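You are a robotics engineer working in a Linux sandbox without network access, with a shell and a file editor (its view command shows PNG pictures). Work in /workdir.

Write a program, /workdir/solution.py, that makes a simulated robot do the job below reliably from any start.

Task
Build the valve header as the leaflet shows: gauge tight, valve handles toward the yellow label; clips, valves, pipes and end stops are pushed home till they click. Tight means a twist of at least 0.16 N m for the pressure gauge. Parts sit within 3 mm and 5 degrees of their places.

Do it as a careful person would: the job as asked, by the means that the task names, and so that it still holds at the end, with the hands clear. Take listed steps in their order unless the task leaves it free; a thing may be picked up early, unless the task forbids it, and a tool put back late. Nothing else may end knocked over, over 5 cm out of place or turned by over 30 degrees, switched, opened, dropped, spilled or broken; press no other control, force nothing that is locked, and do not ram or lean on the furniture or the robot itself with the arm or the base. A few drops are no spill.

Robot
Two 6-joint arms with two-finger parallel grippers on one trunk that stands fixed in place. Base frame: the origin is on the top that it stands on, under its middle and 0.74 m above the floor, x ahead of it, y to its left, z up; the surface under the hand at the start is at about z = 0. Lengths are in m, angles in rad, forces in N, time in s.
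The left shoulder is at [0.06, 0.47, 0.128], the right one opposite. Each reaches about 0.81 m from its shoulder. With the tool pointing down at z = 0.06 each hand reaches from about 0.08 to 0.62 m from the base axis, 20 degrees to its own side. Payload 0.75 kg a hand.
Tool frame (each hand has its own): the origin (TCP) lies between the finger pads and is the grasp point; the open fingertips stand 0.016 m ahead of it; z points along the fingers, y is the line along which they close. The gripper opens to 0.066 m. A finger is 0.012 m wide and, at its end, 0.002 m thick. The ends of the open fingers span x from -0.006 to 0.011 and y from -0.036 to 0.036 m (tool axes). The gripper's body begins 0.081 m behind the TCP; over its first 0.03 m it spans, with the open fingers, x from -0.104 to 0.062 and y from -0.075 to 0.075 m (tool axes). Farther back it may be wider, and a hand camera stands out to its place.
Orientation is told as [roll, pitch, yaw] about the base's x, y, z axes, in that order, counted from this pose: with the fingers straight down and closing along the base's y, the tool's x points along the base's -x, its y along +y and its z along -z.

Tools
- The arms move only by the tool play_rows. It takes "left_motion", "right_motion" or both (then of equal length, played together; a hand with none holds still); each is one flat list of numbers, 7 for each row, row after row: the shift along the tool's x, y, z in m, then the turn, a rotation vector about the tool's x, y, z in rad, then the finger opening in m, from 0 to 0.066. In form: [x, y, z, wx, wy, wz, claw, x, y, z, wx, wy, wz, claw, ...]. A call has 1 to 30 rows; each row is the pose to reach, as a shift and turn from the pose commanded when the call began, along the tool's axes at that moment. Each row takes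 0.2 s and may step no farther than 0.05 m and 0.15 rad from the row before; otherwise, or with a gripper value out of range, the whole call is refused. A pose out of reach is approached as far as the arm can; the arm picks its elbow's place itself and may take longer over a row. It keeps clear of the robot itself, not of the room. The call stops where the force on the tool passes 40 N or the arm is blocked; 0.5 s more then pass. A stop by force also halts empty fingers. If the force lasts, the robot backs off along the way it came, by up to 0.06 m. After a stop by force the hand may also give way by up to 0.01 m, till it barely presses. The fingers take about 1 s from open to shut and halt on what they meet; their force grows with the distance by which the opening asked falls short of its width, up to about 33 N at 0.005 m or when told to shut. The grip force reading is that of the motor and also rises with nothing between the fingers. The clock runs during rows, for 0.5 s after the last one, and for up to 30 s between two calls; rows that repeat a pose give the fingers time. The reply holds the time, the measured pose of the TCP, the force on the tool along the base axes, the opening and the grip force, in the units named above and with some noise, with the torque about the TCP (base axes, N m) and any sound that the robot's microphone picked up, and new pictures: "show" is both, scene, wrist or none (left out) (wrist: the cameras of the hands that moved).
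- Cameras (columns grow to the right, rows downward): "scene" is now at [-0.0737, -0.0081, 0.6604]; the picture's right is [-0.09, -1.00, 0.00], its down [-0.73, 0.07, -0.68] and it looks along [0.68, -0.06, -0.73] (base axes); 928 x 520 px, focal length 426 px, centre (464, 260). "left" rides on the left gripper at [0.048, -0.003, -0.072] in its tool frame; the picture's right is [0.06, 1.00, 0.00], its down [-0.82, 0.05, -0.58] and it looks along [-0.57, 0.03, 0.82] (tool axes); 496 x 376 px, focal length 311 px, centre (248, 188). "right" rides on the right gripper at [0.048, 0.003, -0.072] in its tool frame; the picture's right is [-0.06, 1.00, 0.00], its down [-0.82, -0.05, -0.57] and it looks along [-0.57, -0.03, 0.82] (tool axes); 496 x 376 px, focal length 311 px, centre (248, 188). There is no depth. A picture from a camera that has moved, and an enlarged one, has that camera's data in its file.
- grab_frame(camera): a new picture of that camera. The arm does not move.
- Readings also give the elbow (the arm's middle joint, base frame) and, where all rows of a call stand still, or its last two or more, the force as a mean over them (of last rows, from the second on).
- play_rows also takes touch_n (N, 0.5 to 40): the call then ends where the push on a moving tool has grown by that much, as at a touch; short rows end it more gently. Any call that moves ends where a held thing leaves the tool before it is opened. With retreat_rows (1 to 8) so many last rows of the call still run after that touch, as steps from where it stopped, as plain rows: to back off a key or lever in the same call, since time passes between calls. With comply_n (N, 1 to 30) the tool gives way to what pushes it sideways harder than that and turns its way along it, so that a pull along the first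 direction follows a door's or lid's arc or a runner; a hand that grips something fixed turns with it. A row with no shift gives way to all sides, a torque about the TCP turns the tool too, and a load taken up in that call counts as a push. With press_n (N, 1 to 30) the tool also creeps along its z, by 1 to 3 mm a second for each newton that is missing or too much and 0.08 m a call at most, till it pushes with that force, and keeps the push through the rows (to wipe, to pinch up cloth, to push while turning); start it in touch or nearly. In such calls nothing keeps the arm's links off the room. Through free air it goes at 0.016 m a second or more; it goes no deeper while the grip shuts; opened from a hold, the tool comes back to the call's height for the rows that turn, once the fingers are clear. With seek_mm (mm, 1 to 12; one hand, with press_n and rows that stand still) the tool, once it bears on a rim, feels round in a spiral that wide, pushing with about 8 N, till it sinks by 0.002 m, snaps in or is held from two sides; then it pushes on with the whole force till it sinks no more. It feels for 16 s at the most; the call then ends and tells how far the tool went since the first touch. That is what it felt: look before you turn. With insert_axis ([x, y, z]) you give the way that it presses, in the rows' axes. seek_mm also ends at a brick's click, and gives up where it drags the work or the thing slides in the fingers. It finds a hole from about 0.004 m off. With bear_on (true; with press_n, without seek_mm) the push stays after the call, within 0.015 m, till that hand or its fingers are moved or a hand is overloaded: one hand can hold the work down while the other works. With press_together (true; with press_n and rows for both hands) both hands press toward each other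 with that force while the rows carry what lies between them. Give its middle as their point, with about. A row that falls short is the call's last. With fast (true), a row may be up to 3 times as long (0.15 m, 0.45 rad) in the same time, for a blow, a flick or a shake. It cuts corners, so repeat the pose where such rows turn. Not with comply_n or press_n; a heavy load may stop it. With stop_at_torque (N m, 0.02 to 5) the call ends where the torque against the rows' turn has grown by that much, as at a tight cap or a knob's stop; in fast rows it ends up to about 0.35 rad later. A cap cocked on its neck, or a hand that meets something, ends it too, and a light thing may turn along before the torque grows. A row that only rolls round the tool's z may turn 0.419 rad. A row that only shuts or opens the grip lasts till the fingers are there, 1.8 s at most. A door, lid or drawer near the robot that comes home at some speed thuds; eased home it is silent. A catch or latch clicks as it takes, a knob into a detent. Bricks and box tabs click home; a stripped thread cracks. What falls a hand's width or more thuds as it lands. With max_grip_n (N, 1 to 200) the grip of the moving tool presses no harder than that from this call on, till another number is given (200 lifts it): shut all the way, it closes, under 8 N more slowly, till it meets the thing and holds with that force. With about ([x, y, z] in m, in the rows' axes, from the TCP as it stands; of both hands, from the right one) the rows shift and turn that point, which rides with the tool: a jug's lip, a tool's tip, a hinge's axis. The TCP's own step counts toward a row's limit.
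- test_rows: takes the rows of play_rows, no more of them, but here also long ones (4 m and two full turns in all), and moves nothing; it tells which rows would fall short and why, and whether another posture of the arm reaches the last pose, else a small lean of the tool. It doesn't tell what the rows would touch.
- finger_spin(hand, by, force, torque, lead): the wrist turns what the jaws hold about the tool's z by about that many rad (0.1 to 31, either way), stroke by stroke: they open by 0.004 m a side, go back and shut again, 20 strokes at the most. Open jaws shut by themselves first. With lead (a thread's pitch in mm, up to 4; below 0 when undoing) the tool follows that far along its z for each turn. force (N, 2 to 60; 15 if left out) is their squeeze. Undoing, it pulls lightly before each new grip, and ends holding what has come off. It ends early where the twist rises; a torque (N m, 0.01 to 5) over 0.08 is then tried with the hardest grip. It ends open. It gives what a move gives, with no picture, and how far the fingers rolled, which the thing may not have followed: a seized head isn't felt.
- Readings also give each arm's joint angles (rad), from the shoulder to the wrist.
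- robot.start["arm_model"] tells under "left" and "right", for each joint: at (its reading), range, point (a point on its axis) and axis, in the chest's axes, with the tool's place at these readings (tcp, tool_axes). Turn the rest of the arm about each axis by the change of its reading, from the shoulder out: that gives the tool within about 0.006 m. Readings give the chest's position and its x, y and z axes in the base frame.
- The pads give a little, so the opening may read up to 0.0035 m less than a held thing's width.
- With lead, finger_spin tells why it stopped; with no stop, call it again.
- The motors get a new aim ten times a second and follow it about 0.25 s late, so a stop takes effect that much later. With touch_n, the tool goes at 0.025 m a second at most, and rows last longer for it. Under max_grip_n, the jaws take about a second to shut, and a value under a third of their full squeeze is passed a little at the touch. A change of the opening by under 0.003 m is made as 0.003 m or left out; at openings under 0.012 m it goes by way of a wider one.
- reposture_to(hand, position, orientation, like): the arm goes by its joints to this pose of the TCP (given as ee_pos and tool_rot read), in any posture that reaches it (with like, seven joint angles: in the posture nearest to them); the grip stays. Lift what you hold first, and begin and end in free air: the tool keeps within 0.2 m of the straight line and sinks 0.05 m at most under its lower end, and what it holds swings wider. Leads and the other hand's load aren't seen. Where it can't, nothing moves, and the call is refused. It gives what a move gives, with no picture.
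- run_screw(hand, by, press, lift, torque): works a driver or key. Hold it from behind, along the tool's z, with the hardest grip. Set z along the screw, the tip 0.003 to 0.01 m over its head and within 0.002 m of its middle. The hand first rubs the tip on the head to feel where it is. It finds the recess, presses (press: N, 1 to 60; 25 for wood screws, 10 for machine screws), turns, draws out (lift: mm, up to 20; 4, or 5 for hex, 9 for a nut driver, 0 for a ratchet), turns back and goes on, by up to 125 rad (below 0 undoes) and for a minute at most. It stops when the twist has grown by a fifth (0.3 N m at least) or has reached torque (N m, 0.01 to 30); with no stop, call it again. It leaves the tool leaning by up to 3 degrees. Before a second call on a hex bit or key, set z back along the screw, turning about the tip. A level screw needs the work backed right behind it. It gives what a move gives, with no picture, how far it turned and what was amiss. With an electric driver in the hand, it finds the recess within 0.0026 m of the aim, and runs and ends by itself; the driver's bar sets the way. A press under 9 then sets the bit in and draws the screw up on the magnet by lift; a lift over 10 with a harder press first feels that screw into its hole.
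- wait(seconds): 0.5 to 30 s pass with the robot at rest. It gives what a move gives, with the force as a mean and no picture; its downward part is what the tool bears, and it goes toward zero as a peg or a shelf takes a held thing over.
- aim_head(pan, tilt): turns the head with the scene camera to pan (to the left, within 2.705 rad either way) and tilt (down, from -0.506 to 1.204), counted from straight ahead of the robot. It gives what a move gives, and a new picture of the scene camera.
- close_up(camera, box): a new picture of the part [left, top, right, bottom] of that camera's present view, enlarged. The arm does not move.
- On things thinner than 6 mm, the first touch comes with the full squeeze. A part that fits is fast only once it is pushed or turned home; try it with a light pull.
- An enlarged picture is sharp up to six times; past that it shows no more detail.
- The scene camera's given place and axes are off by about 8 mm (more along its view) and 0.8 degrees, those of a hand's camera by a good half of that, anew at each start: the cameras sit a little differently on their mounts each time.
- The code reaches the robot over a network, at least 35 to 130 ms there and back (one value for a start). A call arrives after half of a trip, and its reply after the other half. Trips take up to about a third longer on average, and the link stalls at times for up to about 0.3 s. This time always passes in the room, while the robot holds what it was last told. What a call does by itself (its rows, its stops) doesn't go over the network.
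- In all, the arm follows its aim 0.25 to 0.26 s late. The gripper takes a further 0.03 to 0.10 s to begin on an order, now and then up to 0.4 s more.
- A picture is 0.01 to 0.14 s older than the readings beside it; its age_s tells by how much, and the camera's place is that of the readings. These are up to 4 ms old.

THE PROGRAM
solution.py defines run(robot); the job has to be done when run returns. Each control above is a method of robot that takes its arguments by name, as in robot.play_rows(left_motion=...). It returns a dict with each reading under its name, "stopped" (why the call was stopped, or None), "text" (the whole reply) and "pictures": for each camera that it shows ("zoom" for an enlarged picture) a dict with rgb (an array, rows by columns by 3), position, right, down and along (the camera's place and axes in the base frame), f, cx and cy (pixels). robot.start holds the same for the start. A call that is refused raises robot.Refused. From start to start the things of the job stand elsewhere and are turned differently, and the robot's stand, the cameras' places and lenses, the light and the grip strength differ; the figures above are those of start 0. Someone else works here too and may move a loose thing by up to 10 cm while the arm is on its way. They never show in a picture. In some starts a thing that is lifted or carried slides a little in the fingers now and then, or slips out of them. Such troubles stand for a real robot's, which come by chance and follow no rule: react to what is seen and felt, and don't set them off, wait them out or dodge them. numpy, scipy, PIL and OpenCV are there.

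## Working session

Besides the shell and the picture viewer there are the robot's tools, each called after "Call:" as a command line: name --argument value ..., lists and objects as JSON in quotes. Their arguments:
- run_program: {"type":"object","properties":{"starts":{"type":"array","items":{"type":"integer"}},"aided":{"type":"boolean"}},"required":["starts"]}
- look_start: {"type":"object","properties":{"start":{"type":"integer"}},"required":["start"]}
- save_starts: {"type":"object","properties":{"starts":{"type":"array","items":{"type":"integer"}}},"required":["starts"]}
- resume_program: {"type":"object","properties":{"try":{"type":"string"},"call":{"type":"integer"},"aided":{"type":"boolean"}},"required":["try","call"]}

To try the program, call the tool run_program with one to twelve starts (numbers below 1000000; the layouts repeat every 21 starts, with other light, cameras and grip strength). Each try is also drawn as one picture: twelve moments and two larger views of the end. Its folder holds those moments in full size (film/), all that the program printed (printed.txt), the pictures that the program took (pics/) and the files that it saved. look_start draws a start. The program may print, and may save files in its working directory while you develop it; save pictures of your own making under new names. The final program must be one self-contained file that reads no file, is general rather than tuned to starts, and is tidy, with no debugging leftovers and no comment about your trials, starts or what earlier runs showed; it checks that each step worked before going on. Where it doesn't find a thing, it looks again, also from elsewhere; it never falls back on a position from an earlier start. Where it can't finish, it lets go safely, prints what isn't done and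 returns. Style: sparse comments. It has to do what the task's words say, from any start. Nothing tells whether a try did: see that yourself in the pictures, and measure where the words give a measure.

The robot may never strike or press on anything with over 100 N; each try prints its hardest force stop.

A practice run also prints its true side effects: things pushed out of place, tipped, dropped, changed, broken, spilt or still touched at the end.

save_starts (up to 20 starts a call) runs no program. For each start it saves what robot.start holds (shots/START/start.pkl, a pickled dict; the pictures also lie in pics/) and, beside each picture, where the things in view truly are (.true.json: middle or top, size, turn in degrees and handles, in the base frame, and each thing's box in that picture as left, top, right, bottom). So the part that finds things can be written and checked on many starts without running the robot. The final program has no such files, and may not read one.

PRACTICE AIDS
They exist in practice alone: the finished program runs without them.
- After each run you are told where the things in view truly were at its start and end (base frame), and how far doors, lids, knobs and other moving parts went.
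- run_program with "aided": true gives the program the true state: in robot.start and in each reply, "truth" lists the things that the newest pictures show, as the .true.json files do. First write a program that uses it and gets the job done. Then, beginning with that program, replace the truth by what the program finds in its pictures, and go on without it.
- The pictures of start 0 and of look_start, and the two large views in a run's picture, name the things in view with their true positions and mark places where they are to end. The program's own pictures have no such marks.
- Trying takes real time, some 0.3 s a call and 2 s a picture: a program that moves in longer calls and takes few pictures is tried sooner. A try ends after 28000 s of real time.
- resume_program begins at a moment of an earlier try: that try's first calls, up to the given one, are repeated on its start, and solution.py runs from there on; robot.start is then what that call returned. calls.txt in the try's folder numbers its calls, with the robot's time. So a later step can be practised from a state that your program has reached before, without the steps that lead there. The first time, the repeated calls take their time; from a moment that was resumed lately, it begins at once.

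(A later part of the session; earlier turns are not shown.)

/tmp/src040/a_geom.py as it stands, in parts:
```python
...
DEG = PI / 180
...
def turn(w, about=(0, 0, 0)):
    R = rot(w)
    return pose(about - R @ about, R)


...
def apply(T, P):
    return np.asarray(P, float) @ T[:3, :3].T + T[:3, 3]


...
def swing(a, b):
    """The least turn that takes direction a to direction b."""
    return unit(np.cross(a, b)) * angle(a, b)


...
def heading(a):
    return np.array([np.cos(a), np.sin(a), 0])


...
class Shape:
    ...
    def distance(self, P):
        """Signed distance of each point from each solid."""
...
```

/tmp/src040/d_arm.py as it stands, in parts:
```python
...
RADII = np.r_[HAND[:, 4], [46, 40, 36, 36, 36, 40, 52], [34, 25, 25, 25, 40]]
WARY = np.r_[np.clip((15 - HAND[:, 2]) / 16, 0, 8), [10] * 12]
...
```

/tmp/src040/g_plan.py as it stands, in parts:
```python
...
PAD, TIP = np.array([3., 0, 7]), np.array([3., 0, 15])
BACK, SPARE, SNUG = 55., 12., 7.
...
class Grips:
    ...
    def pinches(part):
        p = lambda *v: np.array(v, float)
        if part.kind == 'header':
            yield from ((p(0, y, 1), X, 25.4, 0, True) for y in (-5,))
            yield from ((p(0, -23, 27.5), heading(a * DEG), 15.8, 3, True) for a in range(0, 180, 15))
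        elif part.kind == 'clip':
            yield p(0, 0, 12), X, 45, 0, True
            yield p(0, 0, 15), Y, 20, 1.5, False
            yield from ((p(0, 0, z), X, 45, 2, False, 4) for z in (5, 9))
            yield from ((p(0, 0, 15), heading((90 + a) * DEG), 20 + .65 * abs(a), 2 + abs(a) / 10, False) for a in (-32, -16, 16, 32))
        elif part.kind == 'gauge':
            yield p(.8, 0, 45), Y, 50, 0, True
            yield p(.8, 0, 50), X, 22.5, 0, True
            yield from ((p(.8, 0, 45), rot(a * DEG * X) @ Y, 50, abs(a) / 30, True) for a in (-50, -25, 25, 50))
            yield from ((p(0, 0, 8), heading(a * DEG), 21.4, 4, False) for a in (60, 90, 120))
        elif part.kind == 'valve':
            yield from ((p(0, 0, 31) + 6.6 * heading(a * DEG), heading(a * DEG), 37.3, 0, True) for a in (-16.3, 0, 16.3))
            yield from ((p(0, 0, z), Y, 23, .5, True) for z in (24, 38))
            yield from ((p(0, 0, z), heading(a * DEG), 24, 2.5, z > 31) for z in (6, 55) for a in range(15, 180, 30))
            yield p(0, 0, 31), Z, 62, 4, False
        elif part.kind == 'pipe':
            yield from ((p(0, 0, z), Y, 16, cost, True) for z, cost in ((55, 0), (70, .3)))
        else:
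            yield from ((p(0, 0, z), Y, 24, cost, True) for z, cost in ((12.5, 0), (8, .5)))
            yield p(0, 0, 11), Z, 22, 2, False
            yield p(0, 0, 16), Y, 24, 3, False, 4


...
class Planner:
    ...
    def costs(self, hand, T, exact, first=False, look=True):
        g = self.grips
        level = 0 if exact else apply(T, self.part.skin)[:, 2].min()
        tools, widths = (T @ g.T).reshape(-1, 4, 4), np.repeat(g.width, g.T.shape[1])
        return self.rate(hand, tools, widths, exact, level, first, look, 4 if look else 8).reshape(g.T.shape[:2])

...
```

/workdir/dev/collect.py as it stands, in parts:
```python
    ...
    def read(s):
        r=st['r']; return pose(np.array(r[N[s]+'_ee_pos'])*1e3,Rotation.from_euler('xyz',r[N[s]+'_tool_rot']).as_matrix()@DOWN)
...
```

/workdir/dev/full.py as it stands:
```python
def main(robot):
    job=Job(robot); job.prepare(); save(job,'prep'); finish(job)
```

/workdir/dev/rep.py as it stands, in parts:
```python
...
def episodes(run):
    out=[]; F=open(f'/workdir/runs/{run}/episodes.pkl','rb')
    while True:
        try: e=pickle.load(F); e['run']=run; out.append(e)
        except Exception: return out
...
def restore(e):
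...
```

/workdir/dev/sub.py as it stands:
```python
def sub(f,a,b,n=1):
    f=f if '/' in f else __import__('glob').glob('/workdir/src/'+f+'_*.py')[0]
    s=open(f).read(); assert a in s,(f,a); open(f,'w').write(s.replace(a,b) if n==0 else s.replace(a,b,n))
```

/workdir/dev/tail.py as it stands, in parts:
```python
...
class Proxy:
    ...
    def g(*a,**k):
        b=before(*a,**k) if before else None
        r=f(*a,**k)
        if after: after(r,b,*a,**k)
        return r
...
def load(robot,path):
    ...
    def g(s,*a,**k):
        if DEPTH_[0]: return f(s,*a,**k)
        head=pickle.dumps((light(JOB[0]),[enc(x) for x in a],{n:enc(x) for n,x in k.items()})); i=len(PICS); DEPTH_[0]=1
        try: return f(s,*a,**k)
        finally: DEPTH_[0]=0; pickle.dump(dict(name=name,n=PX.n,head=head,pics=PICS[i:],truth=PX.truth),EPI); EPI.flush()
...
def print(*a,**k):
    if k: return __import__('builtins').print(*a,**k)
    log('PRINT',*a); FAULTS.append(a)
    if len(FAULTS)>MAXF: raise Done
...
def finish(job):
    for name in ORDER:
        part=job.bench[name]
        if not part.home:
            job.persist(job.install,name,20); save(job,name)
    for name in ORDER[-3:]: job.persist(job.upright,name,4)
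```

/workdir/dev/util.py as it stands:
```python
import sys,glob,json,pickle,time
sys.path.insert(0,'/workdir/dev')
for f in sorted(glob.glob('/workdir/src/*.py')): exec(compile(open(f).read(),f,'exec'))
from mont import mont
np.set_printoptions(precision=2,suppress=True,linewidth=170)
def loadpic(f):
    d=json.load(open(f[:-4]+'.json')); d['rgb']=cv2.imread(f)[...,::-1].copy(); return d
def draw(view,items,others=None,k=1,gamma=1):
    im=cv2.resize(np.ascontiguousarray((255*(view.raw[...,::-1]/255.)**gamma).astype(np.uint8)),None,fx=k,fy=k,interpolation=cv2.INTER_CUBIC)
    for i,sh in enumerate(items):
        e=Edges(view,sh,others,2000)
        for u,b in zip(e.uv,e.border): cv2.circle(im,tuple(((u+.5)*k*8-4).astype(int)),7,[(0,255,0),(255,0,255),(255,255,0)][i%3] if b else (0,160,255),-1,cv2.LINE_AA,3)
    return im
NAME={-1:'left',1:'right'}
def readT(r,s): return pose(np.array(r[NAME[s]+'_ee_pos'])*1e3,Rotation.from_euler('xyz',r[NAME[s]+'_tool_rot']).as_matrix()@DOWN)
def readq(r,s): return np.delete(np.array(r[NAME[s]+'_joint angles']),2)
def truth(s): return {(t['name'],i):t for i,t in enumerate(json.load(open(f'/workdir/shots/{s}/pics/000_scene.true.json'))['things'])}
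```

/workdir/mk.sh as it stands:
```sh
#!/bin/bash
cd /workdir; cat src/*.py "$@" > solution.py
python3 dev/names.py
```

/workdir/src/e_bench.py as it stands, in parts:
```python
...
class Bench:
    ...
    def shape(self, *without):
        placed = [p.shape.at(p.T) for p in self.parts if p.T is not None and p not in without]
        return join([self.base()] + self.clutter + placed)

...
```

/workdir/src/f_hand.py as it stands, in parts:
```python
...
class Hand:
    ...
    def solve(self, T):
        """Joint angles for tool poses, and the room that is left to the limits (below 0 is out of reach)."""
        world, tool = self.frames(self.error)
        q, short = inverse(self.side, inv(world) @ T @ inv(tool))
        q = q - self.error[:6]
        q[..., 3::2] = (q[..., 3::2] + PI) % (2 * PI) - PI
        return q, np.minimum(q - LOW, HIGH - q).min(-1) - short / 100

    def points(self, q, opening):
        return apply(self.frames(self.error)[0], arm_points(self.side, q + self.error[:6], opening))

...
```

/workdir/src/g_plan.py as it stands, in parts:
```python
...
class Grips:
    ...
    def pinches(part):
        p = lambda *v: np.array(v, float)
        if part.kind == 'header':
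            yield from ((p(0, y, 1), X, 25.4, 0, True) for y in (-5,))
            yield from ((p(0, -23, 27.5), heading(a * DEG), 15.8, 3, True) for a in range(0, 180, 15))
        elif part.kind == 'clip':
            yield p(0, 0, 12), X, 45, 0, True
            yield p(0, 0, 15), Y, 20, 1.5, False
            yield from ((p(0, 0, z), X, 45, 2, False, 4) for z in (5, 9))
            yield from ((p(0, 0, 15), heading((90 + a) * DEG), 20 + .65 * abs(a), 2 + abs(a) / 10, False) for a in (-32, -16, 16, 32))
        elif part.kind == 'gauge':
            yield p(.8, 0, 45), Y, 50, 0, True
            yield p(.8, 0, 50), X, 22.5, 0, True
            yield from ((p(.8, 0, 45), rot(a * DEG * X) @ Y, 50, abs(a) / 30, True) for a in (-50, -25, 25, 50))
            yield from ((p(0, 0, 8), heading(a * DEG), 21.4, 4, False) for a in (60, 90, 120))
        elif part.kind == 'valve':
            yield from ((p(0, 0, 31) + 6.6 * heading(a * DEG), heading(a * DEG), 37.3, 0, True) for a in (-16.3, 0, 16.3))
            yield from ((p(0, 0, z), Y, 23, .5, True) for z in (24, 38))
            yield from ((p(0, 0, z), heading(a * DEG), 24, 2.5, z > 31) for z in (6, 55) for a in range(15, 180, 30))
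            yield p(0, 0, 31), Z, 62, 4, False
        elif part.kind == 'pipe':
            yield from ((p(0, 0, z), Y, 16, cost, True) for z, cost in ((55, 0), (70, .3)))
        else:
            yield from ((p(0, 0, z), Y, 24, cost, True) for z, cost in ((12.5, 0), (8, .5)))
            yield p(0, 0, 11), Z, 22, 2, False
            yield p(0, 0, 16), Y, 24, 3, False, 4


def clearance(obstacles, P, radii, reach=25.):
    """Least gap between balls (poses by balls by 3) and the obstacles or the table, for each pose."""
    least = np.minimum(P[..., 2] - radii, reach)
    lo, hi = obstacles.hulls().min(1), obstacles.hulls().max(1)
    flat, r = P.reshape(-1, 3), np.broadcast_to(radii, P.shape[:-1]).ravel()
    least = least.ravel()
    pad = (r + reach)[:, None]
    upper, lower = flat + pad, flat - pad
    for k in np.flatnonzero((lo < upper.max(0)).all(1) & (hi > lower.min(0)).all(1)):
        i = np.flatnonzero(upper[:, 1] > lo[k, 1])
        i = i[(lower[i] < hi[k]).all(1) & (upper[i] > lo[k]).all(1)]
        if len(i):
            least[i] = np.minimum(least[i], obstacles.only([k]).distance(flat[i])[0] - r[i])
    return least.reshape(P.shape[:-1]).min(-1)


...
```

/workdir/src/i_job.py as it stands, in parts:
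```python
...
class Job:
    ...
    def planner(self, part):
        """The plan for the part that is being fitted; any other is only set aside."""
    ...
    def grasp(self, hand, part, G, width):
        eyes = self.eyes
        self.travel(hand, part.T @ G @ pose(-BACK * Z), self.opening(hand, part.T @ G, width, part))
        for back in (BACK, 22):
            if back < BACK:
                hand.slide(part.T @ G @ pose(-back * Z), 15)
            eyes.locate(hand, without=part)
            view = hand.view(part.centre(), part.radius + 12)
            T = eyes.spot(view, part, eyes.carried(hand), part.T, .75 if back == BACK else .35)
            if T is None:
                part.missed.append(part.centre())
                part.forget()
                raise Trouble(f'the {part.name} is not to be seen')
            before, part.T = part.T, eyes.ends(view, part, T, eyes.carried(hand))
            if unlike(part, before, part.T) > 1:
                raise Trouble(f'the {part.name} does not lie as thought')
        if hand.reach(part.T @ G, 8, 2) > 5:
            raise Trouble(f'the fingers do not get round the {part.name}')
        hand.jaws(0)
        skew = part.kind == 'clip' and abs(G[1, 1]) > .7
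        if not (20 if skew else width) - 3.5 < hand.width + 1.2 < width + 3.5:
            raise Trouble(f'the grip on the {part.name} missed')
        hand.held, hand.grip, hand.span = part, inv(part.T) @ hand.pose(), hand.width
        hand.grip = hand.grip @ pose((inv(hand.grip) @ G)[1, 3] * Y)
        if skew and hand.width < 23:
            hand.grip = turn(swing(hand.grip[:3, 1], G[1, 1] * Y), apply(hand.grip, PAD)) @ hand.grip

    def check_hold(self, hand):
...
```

View /workdir/view/a.png

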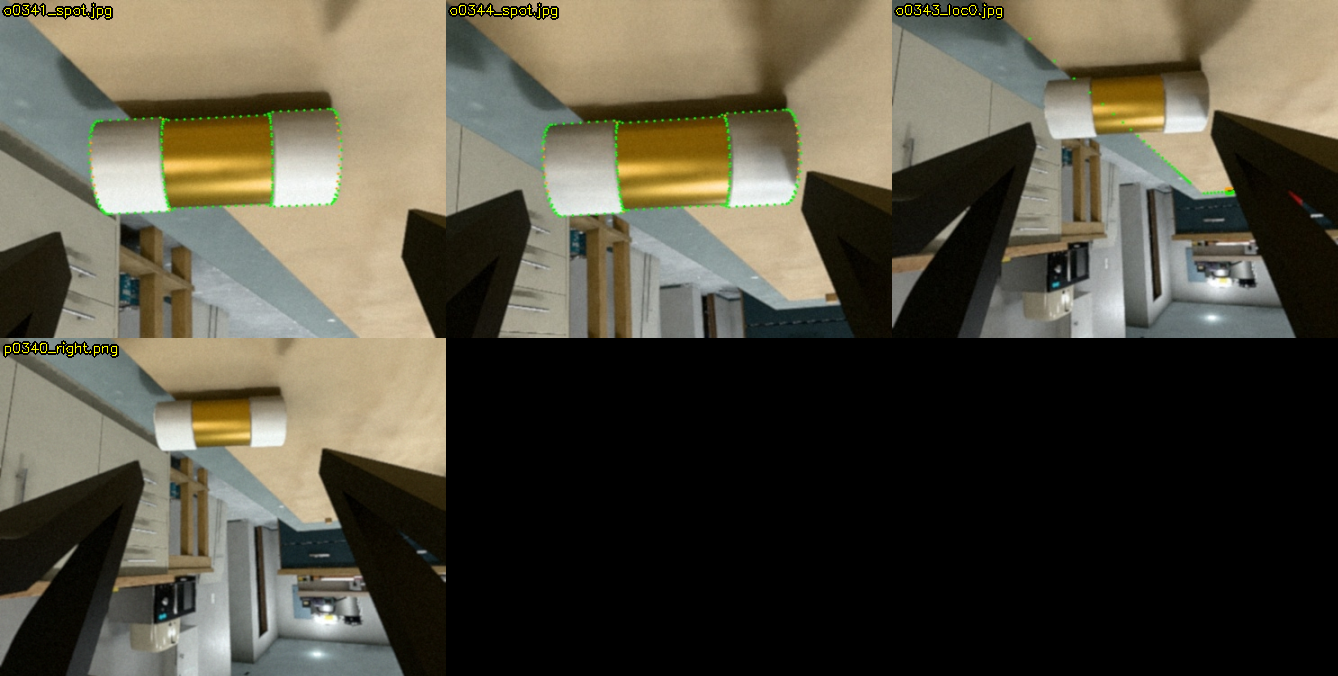

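```bash
cd /workdir && cat src/d_arm.py; cat dev/layout.py; cat > /tmp/p.py <<'E'
exec(open('/workdir/dev/rep.py').read())
e=[e for e in episodes('041_start42') if e['name']=='survey' and e['n']<=338][-1]
job,a,k=restore(e); b=job.bench; part=b['white valve']; job.current=part
for h in job.hands: h.held=None
def show(tag):
    P=job.planner(part); g=P.grips
    first=np.array([P.costs(h,part.T,True,True) for h in job.hands])[...,0]
    print(tag,'n',np.isfinite(first).sum(1))
    for h,c in sorted(np.argwhere(np.isfinite(first)),key=lambda i:first[tuple(i)])[:8]:
        T=part.T@g.T[c,0]; print('  ',h,'w',g.width[c],'cost %.1f'%first[h,c],'z',T[:3,2],'y',T[:3,1],'pad',apply(g.T[c,0],PAD))
show('now')
for n in ('blue valve','gauge'):
    b[n].T=None; show('without '+n)
E
python3 /tmp/p.py
```

```text
# ---------------------------------------------------------------- arm model

LEFT, RIGHT = -1, 1
BENT = 1.02
LOW = np.array([-3., -1.78, .26, -3., .22, -3.])
HIGH = np.array([3., 1.19, 3.1, 3., 2.1, 3.])
FLANGE = np.array([[0, 0, 1.], [0, 1, 0], [-1, 0, 0]])
DOWN = np.diag([-1., 1, -1])
UPPER, FORE, TOOL = np.array([60., 0, 300]), 300., 199.7
OPEN = 66.


def shoulder(side):
    return np.array([60., -470 * side, 128])


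def stretch(side, p):
    return np.linalg.norm((p - shoulder(side))[..., :2], axis=-1)


def spin(axis, a):
    R = np.zeros(np.shape(a) + (3, 3))
    i, j = (axis + 1) % 3, (axis + 2) % 3
    R[..., axis, axis] = 1
    R[..., i, i] = R[..., j, j] = np.cos(a)
    R[..., j, i], R[..., i, j] = np.sin(a), -np.sin(a)
    return R


def links(side, q):
    """Tool pose, wrist and elbow for joint angles (one set or many)."""
    q = np.moveaxis(q, -1, 0)
    A = spin(2, side * q[0]) @ spin(1, q[1])
    B = A @ spin(1, q[2] - PI / 2)
    C = B @ spin(0, side * q[3]) @ spin(1, q[4]) @ spin(0, side * q[5])
    elbow = shoulder(side) + A @ UPPER
    wrist = elbow + B[..., 0] * FORE
    T = np.zeros(C.shape[:-2] + (4, 4))
    T[..., :3, :3], T[..., :3, 3], T[..., 3, 3] = C @ FLANGE, wrist + C[..., 0] * TOOL, 1
    return T, wrist, elbow


def forward(side, q):
    return links(side, q)[0]


def inverse(side, T):
    """Joint angles for tool poses, and by how much the stretched arm falls short."""
    C = T[..., :3, :3] @ FLANGE.T
    w = T[..., :3, 3] - C[..., 0] * TOOL - shoulder(side)
    a, r = np.arctan2(w[..., 1], w[..., 0]), np.hypot(w[..., 0], w[..., 1])
    d, upper = np.hypot(r, w[..., 2]), norm(UPPER)
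    up = np.arctan2(w[..., 2], r) + np.arccos(np.clip((upper ** 2 + d ** 2 - FORE ** 2) / (2 * upper * d), -1, 1))
    rise = np.arctan2(w[..., 2] - upper * np.sin(up), r - upper * np.cos(up))
    q1 = PI / 2 - up - np.arctan2(UPPER[0], UPPER[2])
    M = np.swapaxes(spin(2, a) @ spin(1, -rise), -1, -2) @ C
    q = np.stack([side * a, q1, PI / 2 - q1 - rise, side * np.arctan2(M[..., 1, 0], -M[..., 2, 0]),
                  np.arccos(np.clip(M[..., 0, 0], -1, 1)), side * np.arctan2(M[..., 0, 1], M[..., 0, 2])], -1)
    return q, np.maximum(d - upper - FORE, 0)


def jacobian(side, q):
    T = forward(side, q + 1e-5 * np.eye(7, 6, -1))
    return np.array([np.r_[gap(T[0], t)] for t in T[1:]]).T * 1e5


def lens(side):
    """The hand camera's stated pose in the tool's axes."""
    return pose([48, 3 * side, -72], frame([-.5749, -.0343 * side, .8175], [-.0598 * side, .9982, 0]))


def finger_shape(opening, filled=True):
    s = []
    for a in (-1, 1):
        y = a * opening / 2
        s += [box((-1.9, 7.8), (y, y + 1.37 * a), (12, 15), BLACK),
              slab([-1.9, y, 15], [-21.2, y + 5.4 * a, -38.5], X, 6, (0, -1.2 * a), BLACK),
              slab([7.8, y + 1.37 * a, 15], [16.4, y + 21.2 * a, -28.5], -X, 6, (0, -1.2 * a), BLACK)]
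        if filled:
            for b in (6, 14, 24, 36, 50, 66):
                span = (y + a * (.1 * b + 1), y + a * min(1 + .45 * b, 25))
                s.append(box((max(-1 - .36 * b, -25), 7 + .25 * b), span, (15 - b, 7 - 1.15 * b), BLACK))
    return Shape(s)


GRIPPER = Shape([box(20, 75, (-101, -81), BLACK), box((-40, 25), 22, (-135, -101), BLACK), box((44, 60), 8, (-88, -73), BLACK),
                 box((-115, -40), 21, (-130, -90), BLACK), box(25, 30, (-210, -135), BLACK)])


def hand_balls():
    """Balls that fill the hand: place in the tool's axes, share of the opening along y, radius."""
    out = []
    for s, b in itertools.product((-1, 1), (1, 5, 10, 16, 23, 31, 41, 53, 67, 82)):
        inner, outer = .08 * b, min(1.6 + .45 * b, 26)
        r = (outer - inner) / 2
        for x in np.linspace(max(-2 - .36 * b, -27) + .8 * r, min(8 + .25 * b, 27) - .8 * r, 3):
            out.append((x, s * (inner + r), 15.5 - b, s / 2, r))
    out += [(x, y, -91, 0, 15) for x in (-11, 11) for y in np.linspace(-66, 66, 7)]
    out += [(x, 0, z, 0, r) for x, z, r in ((52, -79, 13), (36, -88, 11), (5, -116, 28), (-25, -116, 28), (-60, -112, 24),
                                            (-93, -108, 30), (0, -148, 34), (0, -175, 36), (0, -200, 44))]
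    return np.array(out)


HAND = hand_balls()
RADII = np.r_[HAND[:, 4], [46, 40, 36, 36, 36, 40, 52], [34, 25, 25, 25, 40]]
WARY = np.r_[np.clip((15 - HAND[:, 2]) / 16, 0, 8), [10] * 12]


def hand_points(T, opening):
    P = HAND[:, :3] + np.multiply.outer(opening, np.outer(HAND[:, 3], Y))
    return P @ np.swapaxes(T[..., :3, :3], -1, -2) + T[..., None, :3, 3]


def arm_points(side, q, opening):
    T, wrist, elbow = links(side, q)
    fore = [wrist + (elbow - wrist) * s for s in np.linspace(1 / 7, 1, 7)]
    along = (spin(2, side * q[..., 0]) @ spin(1, q[..., 1]))[..., 2]
    upper = [shoulder(side) + along * s for s in (90, 135, 180, 225, 280)]
    return np.concatenate([hand_points(T, opening), np.stack(fore + upper, -2)], -2)
exec(open("/workdir/dev/util.py").read())
class FakeRobot:
    def __init__(s,st): s.start=pickle.load(open(f'/workdir/shots/{st}/start.pkl','rb'))
def alltruth(st):
    out={}
    for k in (st,st+21):
        if k<40:
            for c in ('scene','left','right'):
                for t in json.load(open(f'/workdir/shots/{k}/pics/000_{c}.true.json'))['things']:
                    out[t['name'],round(t['centre'][0],2) if 'clip' in t['name'] else 0,round(t['centre'][1],1) if 'clip' in t['name'] else 0]=t
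    return list(out.values())
def bench_of(st):
    b=Bench(); tr=alltruth(st); get=lambda n:[t for t in tr if n in t['name']]
    C=lambda t:np.array(t['centre'])*1e3
    my=C(get('header mount')[0])[1]; M=b.board=b.mount=pose([425,my,14]); t=get('leaflet')[0]
    b.clutter=[TRAY.at(M@pose([-125,445,-14])),LEAFLET.at(pose(C(t)*[1,1,0],rot(Z*(t['yaw']-90)*DEG)))]
    clips=get('clip')
    for p in b.parts:
        t=clips.pop() if p.kind=='clip' and clips else ([x for x in get(p.kind) if (p.colour or '') in x['name'] and (p.kind!='header' or 'brass' in x['name'])]+[None])[0]
        if t is None or (p.kind=='clip' and 'clip' not in t['name']): print('missing',st,p.name); continue
        yaw,tilt=t['yaw']*DEG,t['tilt']*DEG; R=rot(Z*yaw)
        if p.kind=='header': R=rot(Z*(yaw-PI/2)); mid=[0,-9,8.5]
        elif p.kind=='clip': R=rot(Z*(yaw+PI/2)); mid=[0,0,9.5]
        elif p.kind=='pipe': mid=[0,0,42.5]
        elif p.kind=='stop': R=R@rot(X*tilt); mid=[0,0,11]
        elif p.kind=='gauge': mid=[0,0,35]; R=frame(heading(yaw-PI/2),-Z) if t['tilt']>45 else rot(Z*(yaw-PI/2))
        else:
            mid=[6.6,0,31]; R=rot(Z*(yaw-PI/2))
            if t['tilt']>45:
                a=heading(yaw+PI/2); a=a*np.sin(tilt)+Z*abs(np.cos(tilt))*np.sign(a[0]); R=frame(a,heading(yaw)-.29*Z)
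        p.T=pose(C(t)-R@mid,R)
        if p.kind!='pipe': p.T=b.settled(p,p.T,-Z)
    return b
def make_job(st):
    job=Job(FakeRobot(st)); job.bench=job.eyes.bench=bench_of(st)
    for h in job.hands: h.q=h.solve(park_pose(h.side))[0]
    return job
if __name__=='__main__':
  for st in map(int,sys.argv[1:]):
    job=make_job(st); b=job.bench; line=f'{st} my{b.mount[1,3]:.0f}'; t0=time.time()
    for n in ORDER[:int(__import__('os').environ.get('N',13))]:
        p=job.current=b[n]; gs=job.goals(p); line+=' |'+(n[0]+n.split()[-1][0] if ' ' in n else n[:2]); done=False
        try:
            if p.T is None: raise Trouble('?')
            for k in range(5):
                pl=job.planner(p); h,G,w,firm=pl.pick()
                if k==0: line+=f' {pl.total:.0f}:'
                h.q=route(h,h.solve(p.T@G@pose(-BACK*Z))[0],b.shape(),w+SPARE)[-1]
                h.grip,h.width,h.held=G,w,p; h.q=h.solve(p.T@G)[0]; h.follow=lambda path,*a,h=h,**k:setattr(h,'q',path[-1]); h.q=h.solve(shifted(p.T@G,pl.drag(h,p.T@G,w) if p.weight>3 else 0))[0]; p.T=h.pose()@inv(G); h.load=p.weight
                if p.weight>3: line+='[%.0f]'%stretch(h.side,h.pose()[:3,3])
                h.q=h.solve(shifted(p.T@G,Z*lift_of(p)))[0]
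                T,twin,done=pl.put(h,firm); G=h.grip=twin@G; line+=f'{h.name[0]}{w:.0f}'+('' if done else '>')
                path=route(h,h.solve(shifted(T@G,Z*lift_of(p)))[0],b.shape(p),w); h.load=0
                if p.weight>3: line+='(z%.0f to %.0f %.0f)'%(h.pose(path)[:,2,3].max(),*T[:2,3])
                if done: line+='/%.0f/%.1f'%(np.degrees(np.arccos(-(T@G)[2,2])),h.solve(T@G)[0][2])
                p.T=T; h.held=None; h.q=h.solve(T@G@pose(-BACK*Z))[0]
                if done: break
        except Trouble as e:
            line+=' FAIL('+str(e)[:9]+')'+(str(p.centre().round()) if p.T is not None else '')
            for h in job.hands: h.held=None; h.q=h.solve(park_pose(h.side))[0]
        if not done: p.T=gs[0]
        p.home=True
    print(line,f'{time.time()-t0:.0f}s',flush=True)
now n [0 3]
   1 w 62.0 cost 5.4 z [ 0.29  0.72 -0.64] y [-0.93  0.36 -0.02] pad [ 0.  0. 31.]
   1 w 62.0 cost 5.5 z [ 0.26  0.63 -0.73] y [-0.93  0.36 -0.02] pad [ 0.  0. 31.]
   1 w 62.0 cost 9.0 z [ 0.22  0.54 -0.81] y [ 0.93 -0.36  0.02] pad [ 0.  0. 31.]
without blue valve n [0 3]
   1 w 62.0 cost 5.4 z [ 0.29  0.72 -0.64] y [-0.93  0.36 -0.02] pad [ 0.  0. 31.]
   1 w 62.0 cost 5.5 z [ 0.26  0.63 -0.73] y [-0.93  0.36 -0.02] pad [ 0.  0. 31.]
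   1 w 62.0 cost 9.0 z [ 0.22  0.54 -0.81] y [ 0.93 -0.36  0.02] pad [ 0.  0. 31.]
without gauge n [0 3]
   1 w 62.0 cost 5.4 z [ 0.29  0.72 -0.64] y [-0.93  0.36 -0.02] pad [ 0.  0. 31.]
   1 w 62.0 cost 5.5 z [ 0.26  0.63 -0.73] y [-0.93  0.36 -0.02] pad [ 0.  0. 31.]
   1 w 62.0 cost 9.0 z [ 0.22  0.54 -0.81] y [ 0.93 -0.36  0.02] pad [ 0.  0. 31.]
```

```bash
cd /workdir && python3 - <<'E'
exec(open('dev/sub.py').read())
sub('g','''            yield p(0, 0, 31), Z, 62, 4, False
''','''            for a, s in itertools.product((-16.3 * DEG, 16.3 * DEG), np.array([-34, -26, -17, 17, 26, 34]) * DEG):
                width = 37.3 / np.cos(s) + 12 * np.tan(abs(s))
                yield p(0, 0, 31 - 10 * s) + 6.6 * heading(a), np.cos(s) * heading(a) + np.sin(s) * Z, width, 2 + 8 * abs(s), False
''')
sub('i','''        skew = part.kind == 'clip' and abs(G[1, 1]) > .7
        if not (20 if skew else width) - 3.5 < hand.width + 1.2 < width + 3.5:
''','''        square, least = squared(part, G[:3, 1], width)
        if not least - 3.5 < hand.width + 1.2 < width + 3.5:
''')
sub('i','''        if skew and hand.width < 23:
            hand.grip = turn(swing(hand.grip[:3, 1], G[1, 1] * Y), apply(hand.grip, PAD)) @ hand.grip
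''','''        if square is not None and hand.width < least + 3:
            hand.grip = turn(swing(hand.grip[:3, 1], square), apply(hand.grip, PAD)) @ hand.grip
''')
sub('g','''def clearance(''','''def squared(part, across, width):
    """Fingers that shut askew on a part turn it: the line along which they then hold it, and its width there."""
    if part.kind == 'clip' and abs(across[1]) > .7:
        return across[1] * Y, 20
    if part.kind == 'valve' and abs(across[2]) > .1:
        return across * [1, 1, 0], 37.3
    return None, width


def clearance(''')
E
sed -i 's/^for n in (.blue valve.,.gauge.):/for n in ():/' /tmp/p.py; sed -i 's/\[:8\]:/[:14]:/' /tmp/p.py; python3 /tmp/p.py; grep -n "def swing" -A4 src/a_geom.py; cat dev/x.py; ls runs/041_start42/state*
```

```text
now n [0 0]
82:def swing(a, b):
83-    """The least turn that takes direction a to direction b."""
84-    return unit(np.cross(a, b)) * angle(a, b)
85-
86-
def main(robot):
    job,_=load(robot,'/workdir/runs/035_start0/state571.pkl'); finish(job)
runs/041_start42/state131.pkl
runs/041_start42/state253.pkl
runs/041_start42/state31.pkl
runs/041_start42/state338.pkl
runs/041_start42/state66.pkl
runs/041_start42/state98.pkl
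```

```bash
cd /workdir && cat >> /tmp/p.py <<'E'
g=job.planner(part).grips
print({round(w,1):int((g.width==w).sum()) for w in np.unique(g.width)})
T=part.T@g.T[:,0]; print(part.T)
for h in job.hands:
    q,room=h.solve(T); ok=(room>0)&(T[:,2,2]<0)
    for i in np.flatnonzero(ok&(g.width>38)&(np.abs(T[:,2,1])<.2)):
        P=h.points(q[i][None],g.width[i]+SNUG); ob=b.shape(part)
        d=ob.distance(P[0]).min(0)-RADII-WARY
        print(h.name,'w%.0f'%g.width[i],T[i,:3,2],'room %.2f'%room[i],'gap %.1f ball %d'%(d.min(),d.argmin()),P[0,d.argmin()].round())
E
python3 /tmp/p.py | head -70
```

```text
now n [0 0]
{np.float64(23.0): 192, np.float64(24.0): 638, np.float64(37.3): 288, np.float64(42.7): 228, np.float64(47.4): 150, np.float64(53.1): 192}
[[  0.35   0.09   0.93 593.35]
 [  0.89   0.28  -0.36 -46.75]
 [ -0.29   0.96   0.02  25.89]
 [  0.     0.     0.     1.  ]]
left w43 [ 0.78 -0.61 -0.11] room 0.03 gap -54.2 ball 83 [433. 103.  71.]
left w43 [ 0.78 -0.61 -0.11] room 0.03 gap -55.1 ball 83 [432. 103.  67.]
left w53 [ 0.57 -0.81 -0.11] room 0.02 gap -36.4 ball 84 [441. 167.  90.]
left w53 [ 0.57 -0.81 -0.11] room 0.02 gap -40.6 ball 84 [441. 167.  86.]
left w53 [ 0.56 -0.79 -0.24] room 0.06 gap -38.0 ball 84 [443. 164. 113.]
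left w53 [ 0.56 -0.79 -0.24] room 0.06 gap -38.5 ball 84 [442. 164. 109.]
left w53 [ 0.54 -0.76 -0.36] room 0.02 gap -34.8 ball 84 [446. 159. 132.]
left w53 [ 0.54 -0.76 -0.36] room 0.02 gap -35.9 ball 84 [445. 160. 129.]
left w53 [ 0.51 -0.72 -0.48] room 0.05 gap -26.9 ball 84 [451. 151. 148.]
left w53 [ 0.51 -0.72 -0.48] room 0.06 gap -35.5 ball 79 [533.  72.  -2.]
```

```bash
cd /workdir && python3 - <<'E'
exec(open('dev/sub.py').read())
s=open('src/g_plan.py').read()
i=s.index("            for a, s in itertools.product((-16.3"); j=s.index("        elif part.kind == 'pipe':")
s=s[:i]+"            yield from ((p(0, 0, z), heading(a * DEG), 24, 4, False, 4) for z in (7, 54) for a in (-52, -42, -19, -9, 9, 19, 42, 52))\n"+s[j:]
i=s.index("def squared("); j=s.index("def clearance(")
s=s[:i]+s[j:]
open('src/g_plan.py','w').write(s)
sub('i','''        square, least = squared(part, G[:3, 1], width)
        if not least - 3.5 < hand.width + 1.2 < width + 3.5:
''','''        skew = part.kind == 'clip' and abs(G[1, 1]) > .7
        if not (20 if skew else width) - 3.5 < hand.width + 1.2 < width + 3.5:
''')
sub('i','''        if square is not None and hand.width < least + 3:
            hand.grip = turn(swing(hand.grip[:3, 1], square), apply(hand.grip, PAD)) @ hand.grip
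''','''        if skew and hand.width < 23:
            hand.grip = turn(swing(hand.grip[:3, 1], G[1, 1] * Y), apply(hand.grip, PAD)) @ hand.grip
''')
E
sed -i 's/ok&(g.width>38)&(np.abs(T\[:,2,1\])<.2)/ok\&(np.abs(T[:,2,1])<.6)\&(h.side==1)/; s/print(h.name,.w%.0f.%g.width\[i\],/print(h.name,g.cost[i],apply(g.T[i,0],PAD).round(),T[i,2,1].round(2),/' /tmp/p.py;  python3 /tmp/p.py | head -70
```

```text
now n [ 0 28]
   1 w 24.0 cost 4.4 z [ 0.4   0.28 -0.87] y [-0.32 -0.85 -0.42] pad [-2.59  2.87  5.96]
   1 w 24.0 cost 4.4 z [ 0.4   0.28 -0.87] y [0.32 0.85 0.42] pad [-2.59  2.87  5.96]
   1 w 24.0 cost 5.0 z [ 0.61  0.16 -0.77] y [-0.32 -0.85 -0.42] pad [-2.32  2.57 52.  ]
   1 w 24.0 cost 5.1 z [ 0.51  0.22 -0.83] y [0.32 0.85 0.42] pad [-2.47  2.75  5.47]
   1 w 24.0 cost 6.2 z [ 0.61  0.16 -0.77] y [0.32 0.85 0.42] pad [-2.32  2.57 52.  ]
   1 w 24.0 cost 6.3 z [ 0.61  0.16 -0.77] y [0.32 0.85 0.42] pad [-2.32  2.57  5.  ]
   1 w 24.0 cost 6.5 z [ 0.7   0.09 -0.71] y [0.32 0.85 0.42] pad [-2.12  2.36 51.56]
   1 w 24.0 cost 6.6 z [ 0.29  0.34 -0.9 ] y [-0.32 -0.85 -0.42] pad [-2.65  2.95  6.48]
   1 w 24.0 cost 7.4 z [ 0.78  0.02 -0.63] y [0.32 0.85 0.42] pad [-1.89  2.1  51.17]
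   1 w 24.0 cost 7.6 z [ 0.7   0.09 -0.71] y [0.32 0.85 0.42] pad [-2.12  2.36  4.56]
   1 w 24.0 cost 7.7 z [ 0.22  0.53 -0.82] y [-0.28 -0.77 -0.57] pad [-3.15  2.46  7.  ]
   1 w 24.0 cost 7.8 z [ 0.51  0.22 -0.83] y [-0.32 -0.85 -0.42] pad [-2.47  2.75 52.47]
   1 w 24.0 cost 7.9 z [ 0.45  0.42 -0.79] y [-0.28 -0.77 -0.57] pad [-3.04  2.38 52.96]
   1 w 24.0 cost 8.4 z [ 0.84 -0.05 -0.54] y [0.32 0.85 0.42] pad [-1.63  1.81 50.83]
{np.float64(23.0): 192, np.float64(24.0): 1318, np.float64(37.3): 288}
[[  0.35   0.09   0.93 593.35]
 [  0.89   0.28  -0.36 -46.75]
 [ -0.29   0.96   0.02  25.89]
 [  0.     0.     0.     1.  ]]
right 2.5 [0. 0. 6.] 0.47 [ 0.95 -0.23 -0.21] room 0.01 gap -48.1 ball 82 [403.  -2.  72.]
right 2.5 [0. 0. 6.] 0.47 [ 0.93 -0.16 -0.32] room 0.10 gap -43.0 ball 82 [406. -17.  95.]
right 2.5 [0. 0. 6.] -0.47 [ 0.93 -0.16 -0.32] room 0.08 gap -41.5 ball 82 [405. -13.  90.]
right 2.5 [0. 0. 6.] 0.47 [ 0.9  -0.09 -0.42] room 0.17 gap -26.4 ball 82 [413. -31. 116.]
right 2.5 [0. 0. 6.] -0.47 [ 0.9  -0.09 -0.42] room 0.16 gap -37.9 ball 79 [465.  15.   0.]
right 2.5 [0. 0. 6.] 0.47 [ 0.85 -0.02 -0.52] room 0.23 gap -4.2 ball 82 [424. -47. 136.]
right 2.5 [0. 0. 6.] -0.47 [ 0.85 -0.02 -0.52] room 0.22 gap -41.1 ball 79 [460.   7.  17.]
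right 2.5 [0. 0. 6.] 0.47 [ 0.79  0.05 -0.61] room 0.27 gap -3.8 ball 2 [598. -60.  11.]
right 2.5 [0. 0. 6.] -0.47 [ 0.79  0.05 -0.61] room 0.26 gap -33.0 ball 79 [457.  -1.  35.]
right 2.5 [0. 0. 6.] 0.47 [ 0.71  0.13 -0.69] room 0.29 gap -4.1 ball 2 [597. -60.  11.]
right 2.5 [0. 0. 6.] -0.47 [ 0.71  0.13 -0.69] room 0.29 gap -15.8 ball 79 [456. -11.  52.]
right 2.5 [0. 0. 6.] 0.47 [ 0.63  0.2  -0.75] room 0.29 gap -4.3 ball 2 [596. -59.  11.]
right 2.5 [0. 0. 6.] -0.47 [ 0.63  0.2  -0.75] room 0.30 gap -11.6 ball 79 [458. -21.  69.]
right 2.5 [0. 0. 6.] 0.47 [ 0.53  0.26 -0.81] room 0.28 gap -4.3 ball 2 [595. -59.  11.]
right 2.5 [0. 0. 6.] -0.47 [ 0.53  0.26 -0.81] room 0.28 gap -4.7 ball 30 [594. -58.  10.]
right 2.5 [0. 0. 6.] 0.47 [ 0.42  0.33 -0.85] room 0.23 gap -4.2 ball 2 [594. -59.  11.]
right 2.5 [0. 0. 6.] -0.47 [ 0.42  0.33 -0.85] room 0.25 gap -4.4 ball 30 [593. -57.  11.]
right 2.5 [0. 0. 6.] 0.47 [ 0.3   0.38 -0.87] room 0.16 gap -4.0 ball 2 [593. -58.  11.]
right 2.5 [0. 0. 6.] -0.47 [ 0.3   0.38 -0.87] room 0.18 gap -4.0 ball 30 [591. -57.  11.]
right 2.5 [0. 0. 6.] -0.47 [ 0.18  0.43 -0.88] room 0.03 gap -3.5 ball 30 [590. -57.  12.]
right 2.5 [ 0.  0. 55.] 0.47 [ 0.93 -0.16 -0.32] room 0.02 gap -24.9 ball 82 [452. -34.  96.]
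right 2.5 [ 0.  0. 55.] 0.47 [ 0.9  -0.09 -0.42] room 0.09 gap -7.2 ball 74 [552. -32.  26.]
right 2.5 [ 0.  0. 55.] -0.47 [ 0.9  -0.09 -0.42] room 0.08 gap -38.9 ball 79 [511.  -2.   1.]
right 2.5 [ 0.  0. 55.] 0.47 [ 0.85 -0.02 -0.52] room 0.14 gap -2.1 ball 5 [641. -79.  14.]
right 2.5 [ 0.  0. 55.] -0.47 [ 0.85 -0.02 -0.52] room 0.13 gap -33.3 ball 79 [506. -10.  18.]
right 2.5 [ 0.  0. 55.] 0.47 [ 0.79  0.05 -0.61] room 0.18 gap -2.1 ball 5 [640. -79.  14.]
right 2.5 [ 0.  0. 55.] -0.47 [ 0.79  0.05 -0.61] room 0.17 gap -15.9 ball 79 [502. -19.  36.]
right 2.5 [ 0.  0. 55.] 0.47 [ 0.71  0.13 -0.69] room 0.19 gap -2.2 ball 2 [643. -77.  12.]
right 2.5 [ 0.  0. 55.] -0.47 [ 0.71  0.13 -0.69] room 0.19 gap -3.2 ball 30 [642. -76.  11.]
right 2.5 [ 0.  0. 55.] 0.47 [ 0.63  0.2  -0.75] room 0.17 gap -3.2 ball 2 [642. -77.  12.]
right 2.5 [ 0.  0. 55.] -0.47 [ 0.63  0.2  -0.75] room 0.18 gap -3.9 ball 30 [641. -76.  11.]
right 2.5 [ 0.  0. 55.] 0.47 [ 0.53  0.26 -0.81] room 0.12 gap -3.3 ball 2 [641. -76.  12.]
right 2.5 [ 0.  0. 55.] -0.47 [ 0.53  0.26 -0.81] room 0.14 gap -3.7 ball 30 [639. -75.  11.]
right 2.5 [ 0.  0. 55.] -0.47 [ 0.42  0.33 -0.85] room 0.02 gap -3.4 ball 30 [638. -75.  12.]
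right 4.0 [-1.  1.  3.] 0.42 [ 0.95 -0.24 -0.21] room 0.00 gap -45.5 ball 81 [424.  -5.  69.]
right 4.0 [-1.  1.  3.] 0.42 [ 0.93 -0.18 -0.33] room 0.09 gap -39.3 ball 81 [428. -17.  90.]
right 4.0 [-1.  1.  3.] -0.42 [ 0.93 -0.18 -0.33] room 0.08 gap -37.8 ball 81 [427. -14.  84.]
right 4.0 [-1.  1.  4.] 0.42 [ 0.89 -0.11 -0.44] room 0.17 gap -22.7 ball 81 [435. -30. 109.]
right 4.0 [-1.  1.  4.] -0.42 [ 0.89 -0.11 -0.44] room 0.15 gap -39.1 ball 79 [462.  14.   1.]
right 4.0 [-2.  2.  4.] 0.42 [ 0.84 -0.05 -0.54] room 0.22 gap -0.6 ball 2 [596. -62.  14.]
right 4.0 [-2.  2.  4.] -0.42 [ 0.84 -0.05 -0.54] room 0.21 gap -43.1 ball 79 [457.   7.  19.]
right 4.0 [-2.  2.  4.] 0.42 [ 0.78  0.02 -0.63] room 0.26 gap -0.7 ball 2 [595. -62.  14.]
right 4.0 [-2.  2.  4.] -0.42 [ 0.78  0.02 -0.63] room 0.25 gap -30.2 ball 79 [455.  -1.  38.]
right 4.0 [-2.  2.  5.] 0.42 [ 0.7   0.09 -0.71] room 0.28 gap -0.7 ball 2 [595. -61.  14.]
right 4.0 [-2.  2.  5.] -0.42 [ 0.7   0.09 -0.71] room 0.27 gap -14.6 ball 79 [455. -10.  56.]
right 4.0 [-2.  3.  5.] 0.42 [ 0.61  0.16 -0.77] room 0.28 gap -0.5 ball 2 [594. -61.  14.]
right 4.0 [-2.  3.  5.] -0.42 [ 0.61  0.16 -0.77] room 0.28 gap -12.1 ball 79 [457. -20.  73.]
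right 4.0 [-2.  3.  5.] 0.42 [ 0.51  0.22 -0.83] room 0.25 gap -0.4 ball 2 [594. -61.  15.]
right 4.0 [-2.  3.  5.] -0.42 [ 0.51  0.22 -0.83] room 0.26 gap -2.4 ball 79 [462. -30.  90.]
right 4.0 [-3.  3.  6.] 0.42 [ 0.4   0.28 -0.87] room 0.20 gap -0.1 ball 2 [593. -61.  15.]Exception ignored on flushing sys.stdout:
BrokenPipeError: [Errno 32] Broken pipe
```

```bash
cd /workdir && sed -i 's/for z in (7, 54) for a in (-52, -42, -19, -9, 9, 19, 42, 52))/for z in (7, 54) for a in (-42, -9, 9, 42))/' src/g_plan.py && grep -n "for z in (7, 54)" src/g_plan.py && cat > dev/x.py <<'E'
def main(robot):
    job,_=load(robot,'/workdir/runs/041_start42/state338.pkl'); finish(job)
E
./mk.sh dev/tail.py dev/full.py dev/x.py; (nohup python3 dev/layout.py $(seq 0 20) > /tmp/layout.txt 2>&1 &)
```

```text
58:            yield from ((p(0, 0, z), heading(a * DEG), 24, 4, False, 4) for z in (7, 54) for a in (-42, -9, 9, 42))
```

Call:
resume_program --try "041_start42" --call 338 --aided true

```text
start 42: the program ran to its end; ended at 1182 s after 335 calls; force stops 0; side effects: none; picture: runs/042_start42/film.png
truly, at the start (base frame, m): brass header middle [0.575, 0.041, 0.039], turned 90.0 degrees; saddle clip middle [0.558, -0.192, 0.024], turned -107.0 degrees; saddle clip middle [0.611, 0.258, 0.024], turned -19.0 degrees; pressure gauge middle [0.6, 0.36, 0.049], turned 90.0 degrees; red push-fit valve middle [0.599, -0.235, 0.024], turned 164.0 degrees; white push-fit valve middle [0.632, -0.054, 0.024], turned 69.0 degrees; blue push-fit valve middle [0.293, -0.196, 0.01], turned 173.0 degrees; red pipe length middle [0.52, 0.285, 0.057], turned 90.0 degrees; white pipe length middle [0.445, 0.285, 0.057], turned 90.0 degrees; blue pipe length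 middle [0.37, 0.285, 0.057], turned 90.0 degrees; red end stop middle [0.478, -0.335, 0.011], turned 102.0 degrees; white end stop middle [0.522, 0.369, 0.025], turned 15.0 degrees; blue end stop middle [0.482, -0.27, 0.025], turned -21.0 degrees; leaflet middle [0.168, -0.022, 0.133], turned 92.0 degrees; header mount middle [0.425, 0.05, 0.042], turned 90.0 degrees; valve header board middle [0.485, 0.05, 0.016], turned 90.0 degrees
truly, at the end (base frame, m): brass header middle [0.424, 0.042, 0.066], turned 90.0 degrees; saddle clip middle [0.424, -0.075, 0.068], turned -89.0 degrees; saddle clip middle [0.424, 0.175, 0.068], turned -90.0 degrees; pressure gauge middle [0.424, 0.137, 0.107], turned 90.0 degrees; red push-fit valve middle [0.431, -0.027, 0.105], turned 91.0 degrees; white push-fit valve middle [0.431, 0.028, 0.105], turned 89.0 degrees; blue push-fit valve middle [0.431, 0.082, 0.105], turned 88.0 degrees; red pipe length middle [0.424, -0.028, 0.16], turned 119.0 degrees; white pipe length middle [0.424, 0.028, 0.16], turned 150.0 degrees; blue pipe length middle [0.424, 0.083, 0.16], turned -165.0 degrees; red end stop middle [0.424, -0.028, 0.198], turned 162.0 degrees; white end stop middle [0.424, 0.028, 0.198], turned 45.0 degrees; blue end stop middle [0.424, 0.083, 0.198], turned 68.0 degrees; scrap tray middle [0.3, 0.495, 0.013], turned 90.0 degrees
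```

```bash
cd /workdir; dev/F 042; sed -n 1,22p runs/042_start42/log.txt | cut -c1-150; cat /tmp/layout.txt | grep -c . ; grep -c FAIL /tmp/layout.txt; grep FAIL /tmp/layout.txt | cut -c1-400
```

```text
== 042_start42 [673] END t=1180 real=1353 robot=625
taps: wv1 rv1 rp1 wp1 bp1 rs1 ws1 bs2 
[338] plan white valve right w 24.0 firm False cost 24.9 z [ 4.   2.8 -8.7] at [623.  -56.   25.9] 4s
[341]   locate right 0.32 n97 [ 0.1 -0.5 -1.7][-0.2 -0.3  0.2]
[342]   spot white valve [ 1.5 -1.4  0.5][-0.3  0.8  0.6]
[342]   ends white valve 0.43 0.34 lead 0.17 [ 9.4 -3.5  0.1]
[343]     slide [-1.3  0.9  0.4][0.1 0.  0. ] F [4.6 3.8 0.2] load 0.0
[344]   locate right 0.24 n48 [-0.1  0.1 -0. ][-0.1  0.  -0. ]
[345]   spot white valve [0.  0.5 0. ][-0.2 -0.3 -0.2]
[345]   ends white valve 0.43 0.33 lead 0.26 [ 9.4 -3.5  0.1]
[346]     slide [ 0.9 -0.   1.2][ 0.3 -0.2 -0.1] F [10.   6.8  0.5] load 0.0
[347]     jaws 0 -> 22.6 32.9
[348]     slide [-0.4  0.   1. ][-0.  -0.1  0.1] F [8.9 7.  0.6] load 0.4
[349]   grip 0.39 w22.6 [ 0.2 -0.4  0.5][-0.1  0.   0. ] true[632. -54.  53.] 70.0 90
[349]  put False [ 538.1 -369.    12. ] z [ 4.2 -2.6 -8.7] 4s
[351]   grip 0.42 w22.6 [-0.  -0.1  0. ][-0.2 -0.   0.1] true[ 549. -403.   37.] -2.0 91
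[352]   locate right 0.37 n73 [0.2 0.6 0.3][ 0.2 -0.   0.1]
[353]     slide [-0.2 -1.2 -0.3][-0.2  0.2  0. ] F [-3.4 -1.6 -1.7] load 0.4
[354]     slide [1.4 0.4 3.4][-0.1 -0.5  0.1] F [ 0.  -0.3 -0.1] load 0.4
[355]     bear 0 [0.1 0.  0.2][ 0.  0. -0.] F [-0.7 -0.7 -1.2] snap
[356]     jaws 33.599999999999994 -> 33.5 0.1
[357]     slide [-0.6  0.2 -0. ][-0.   0.   0.2] F [-0.6  0.7 -1.5] load 0.0
[357] plan white valve right w 37.3 firm True cost 9.1 z [ 0.1  6.1 -7.9] at [ 541.6 -399.6   12.1] 3s
[360]   locate right 0.00 n0 [-0.3 -0.9 -0.6][-0.1  0.1 -0. ]
21
2
0 my50 |he 4:[601]l16(z141 to 425 50)/45/1.6 |fc 0:l45/11/1.6 |sc 3:r45/0/1.0 |ga 0:l22/0/1.2 |bv FAIL(no grip b)[ 297. -197.   11.] |wv 18:r24>r37/38/1.3 |rv 2:r37/68/1.8 |rp 1:l16/39/1.2 |wp 0:l16/28/1.2 |bp 0:l16/17/1.2 |rs 1:r24/34/1.2 |ws 1:l24/34/1.2 |bs 4:r24/39/0.7 65s
5 my50 |he FAIL(no grip b)[575.  47.  30.] |fc 0:l45/0/1.5 |sc 0:r45/11/1.2 |ga 9:l50/34/1.7 |bv 2:r37/53/1.3 |wv 2:r37/45/1.4 |rv 8:r37>r37/68/1.8 |rp 1:l16/39/1.2 |wp 0:l16/28/1.2 |bp 0:l16/17/1.2 |rs 11:r24>r24/51/1.5 |ws 1:l24/34/1.2 |bs 4:r24/39/0.7 73s
```

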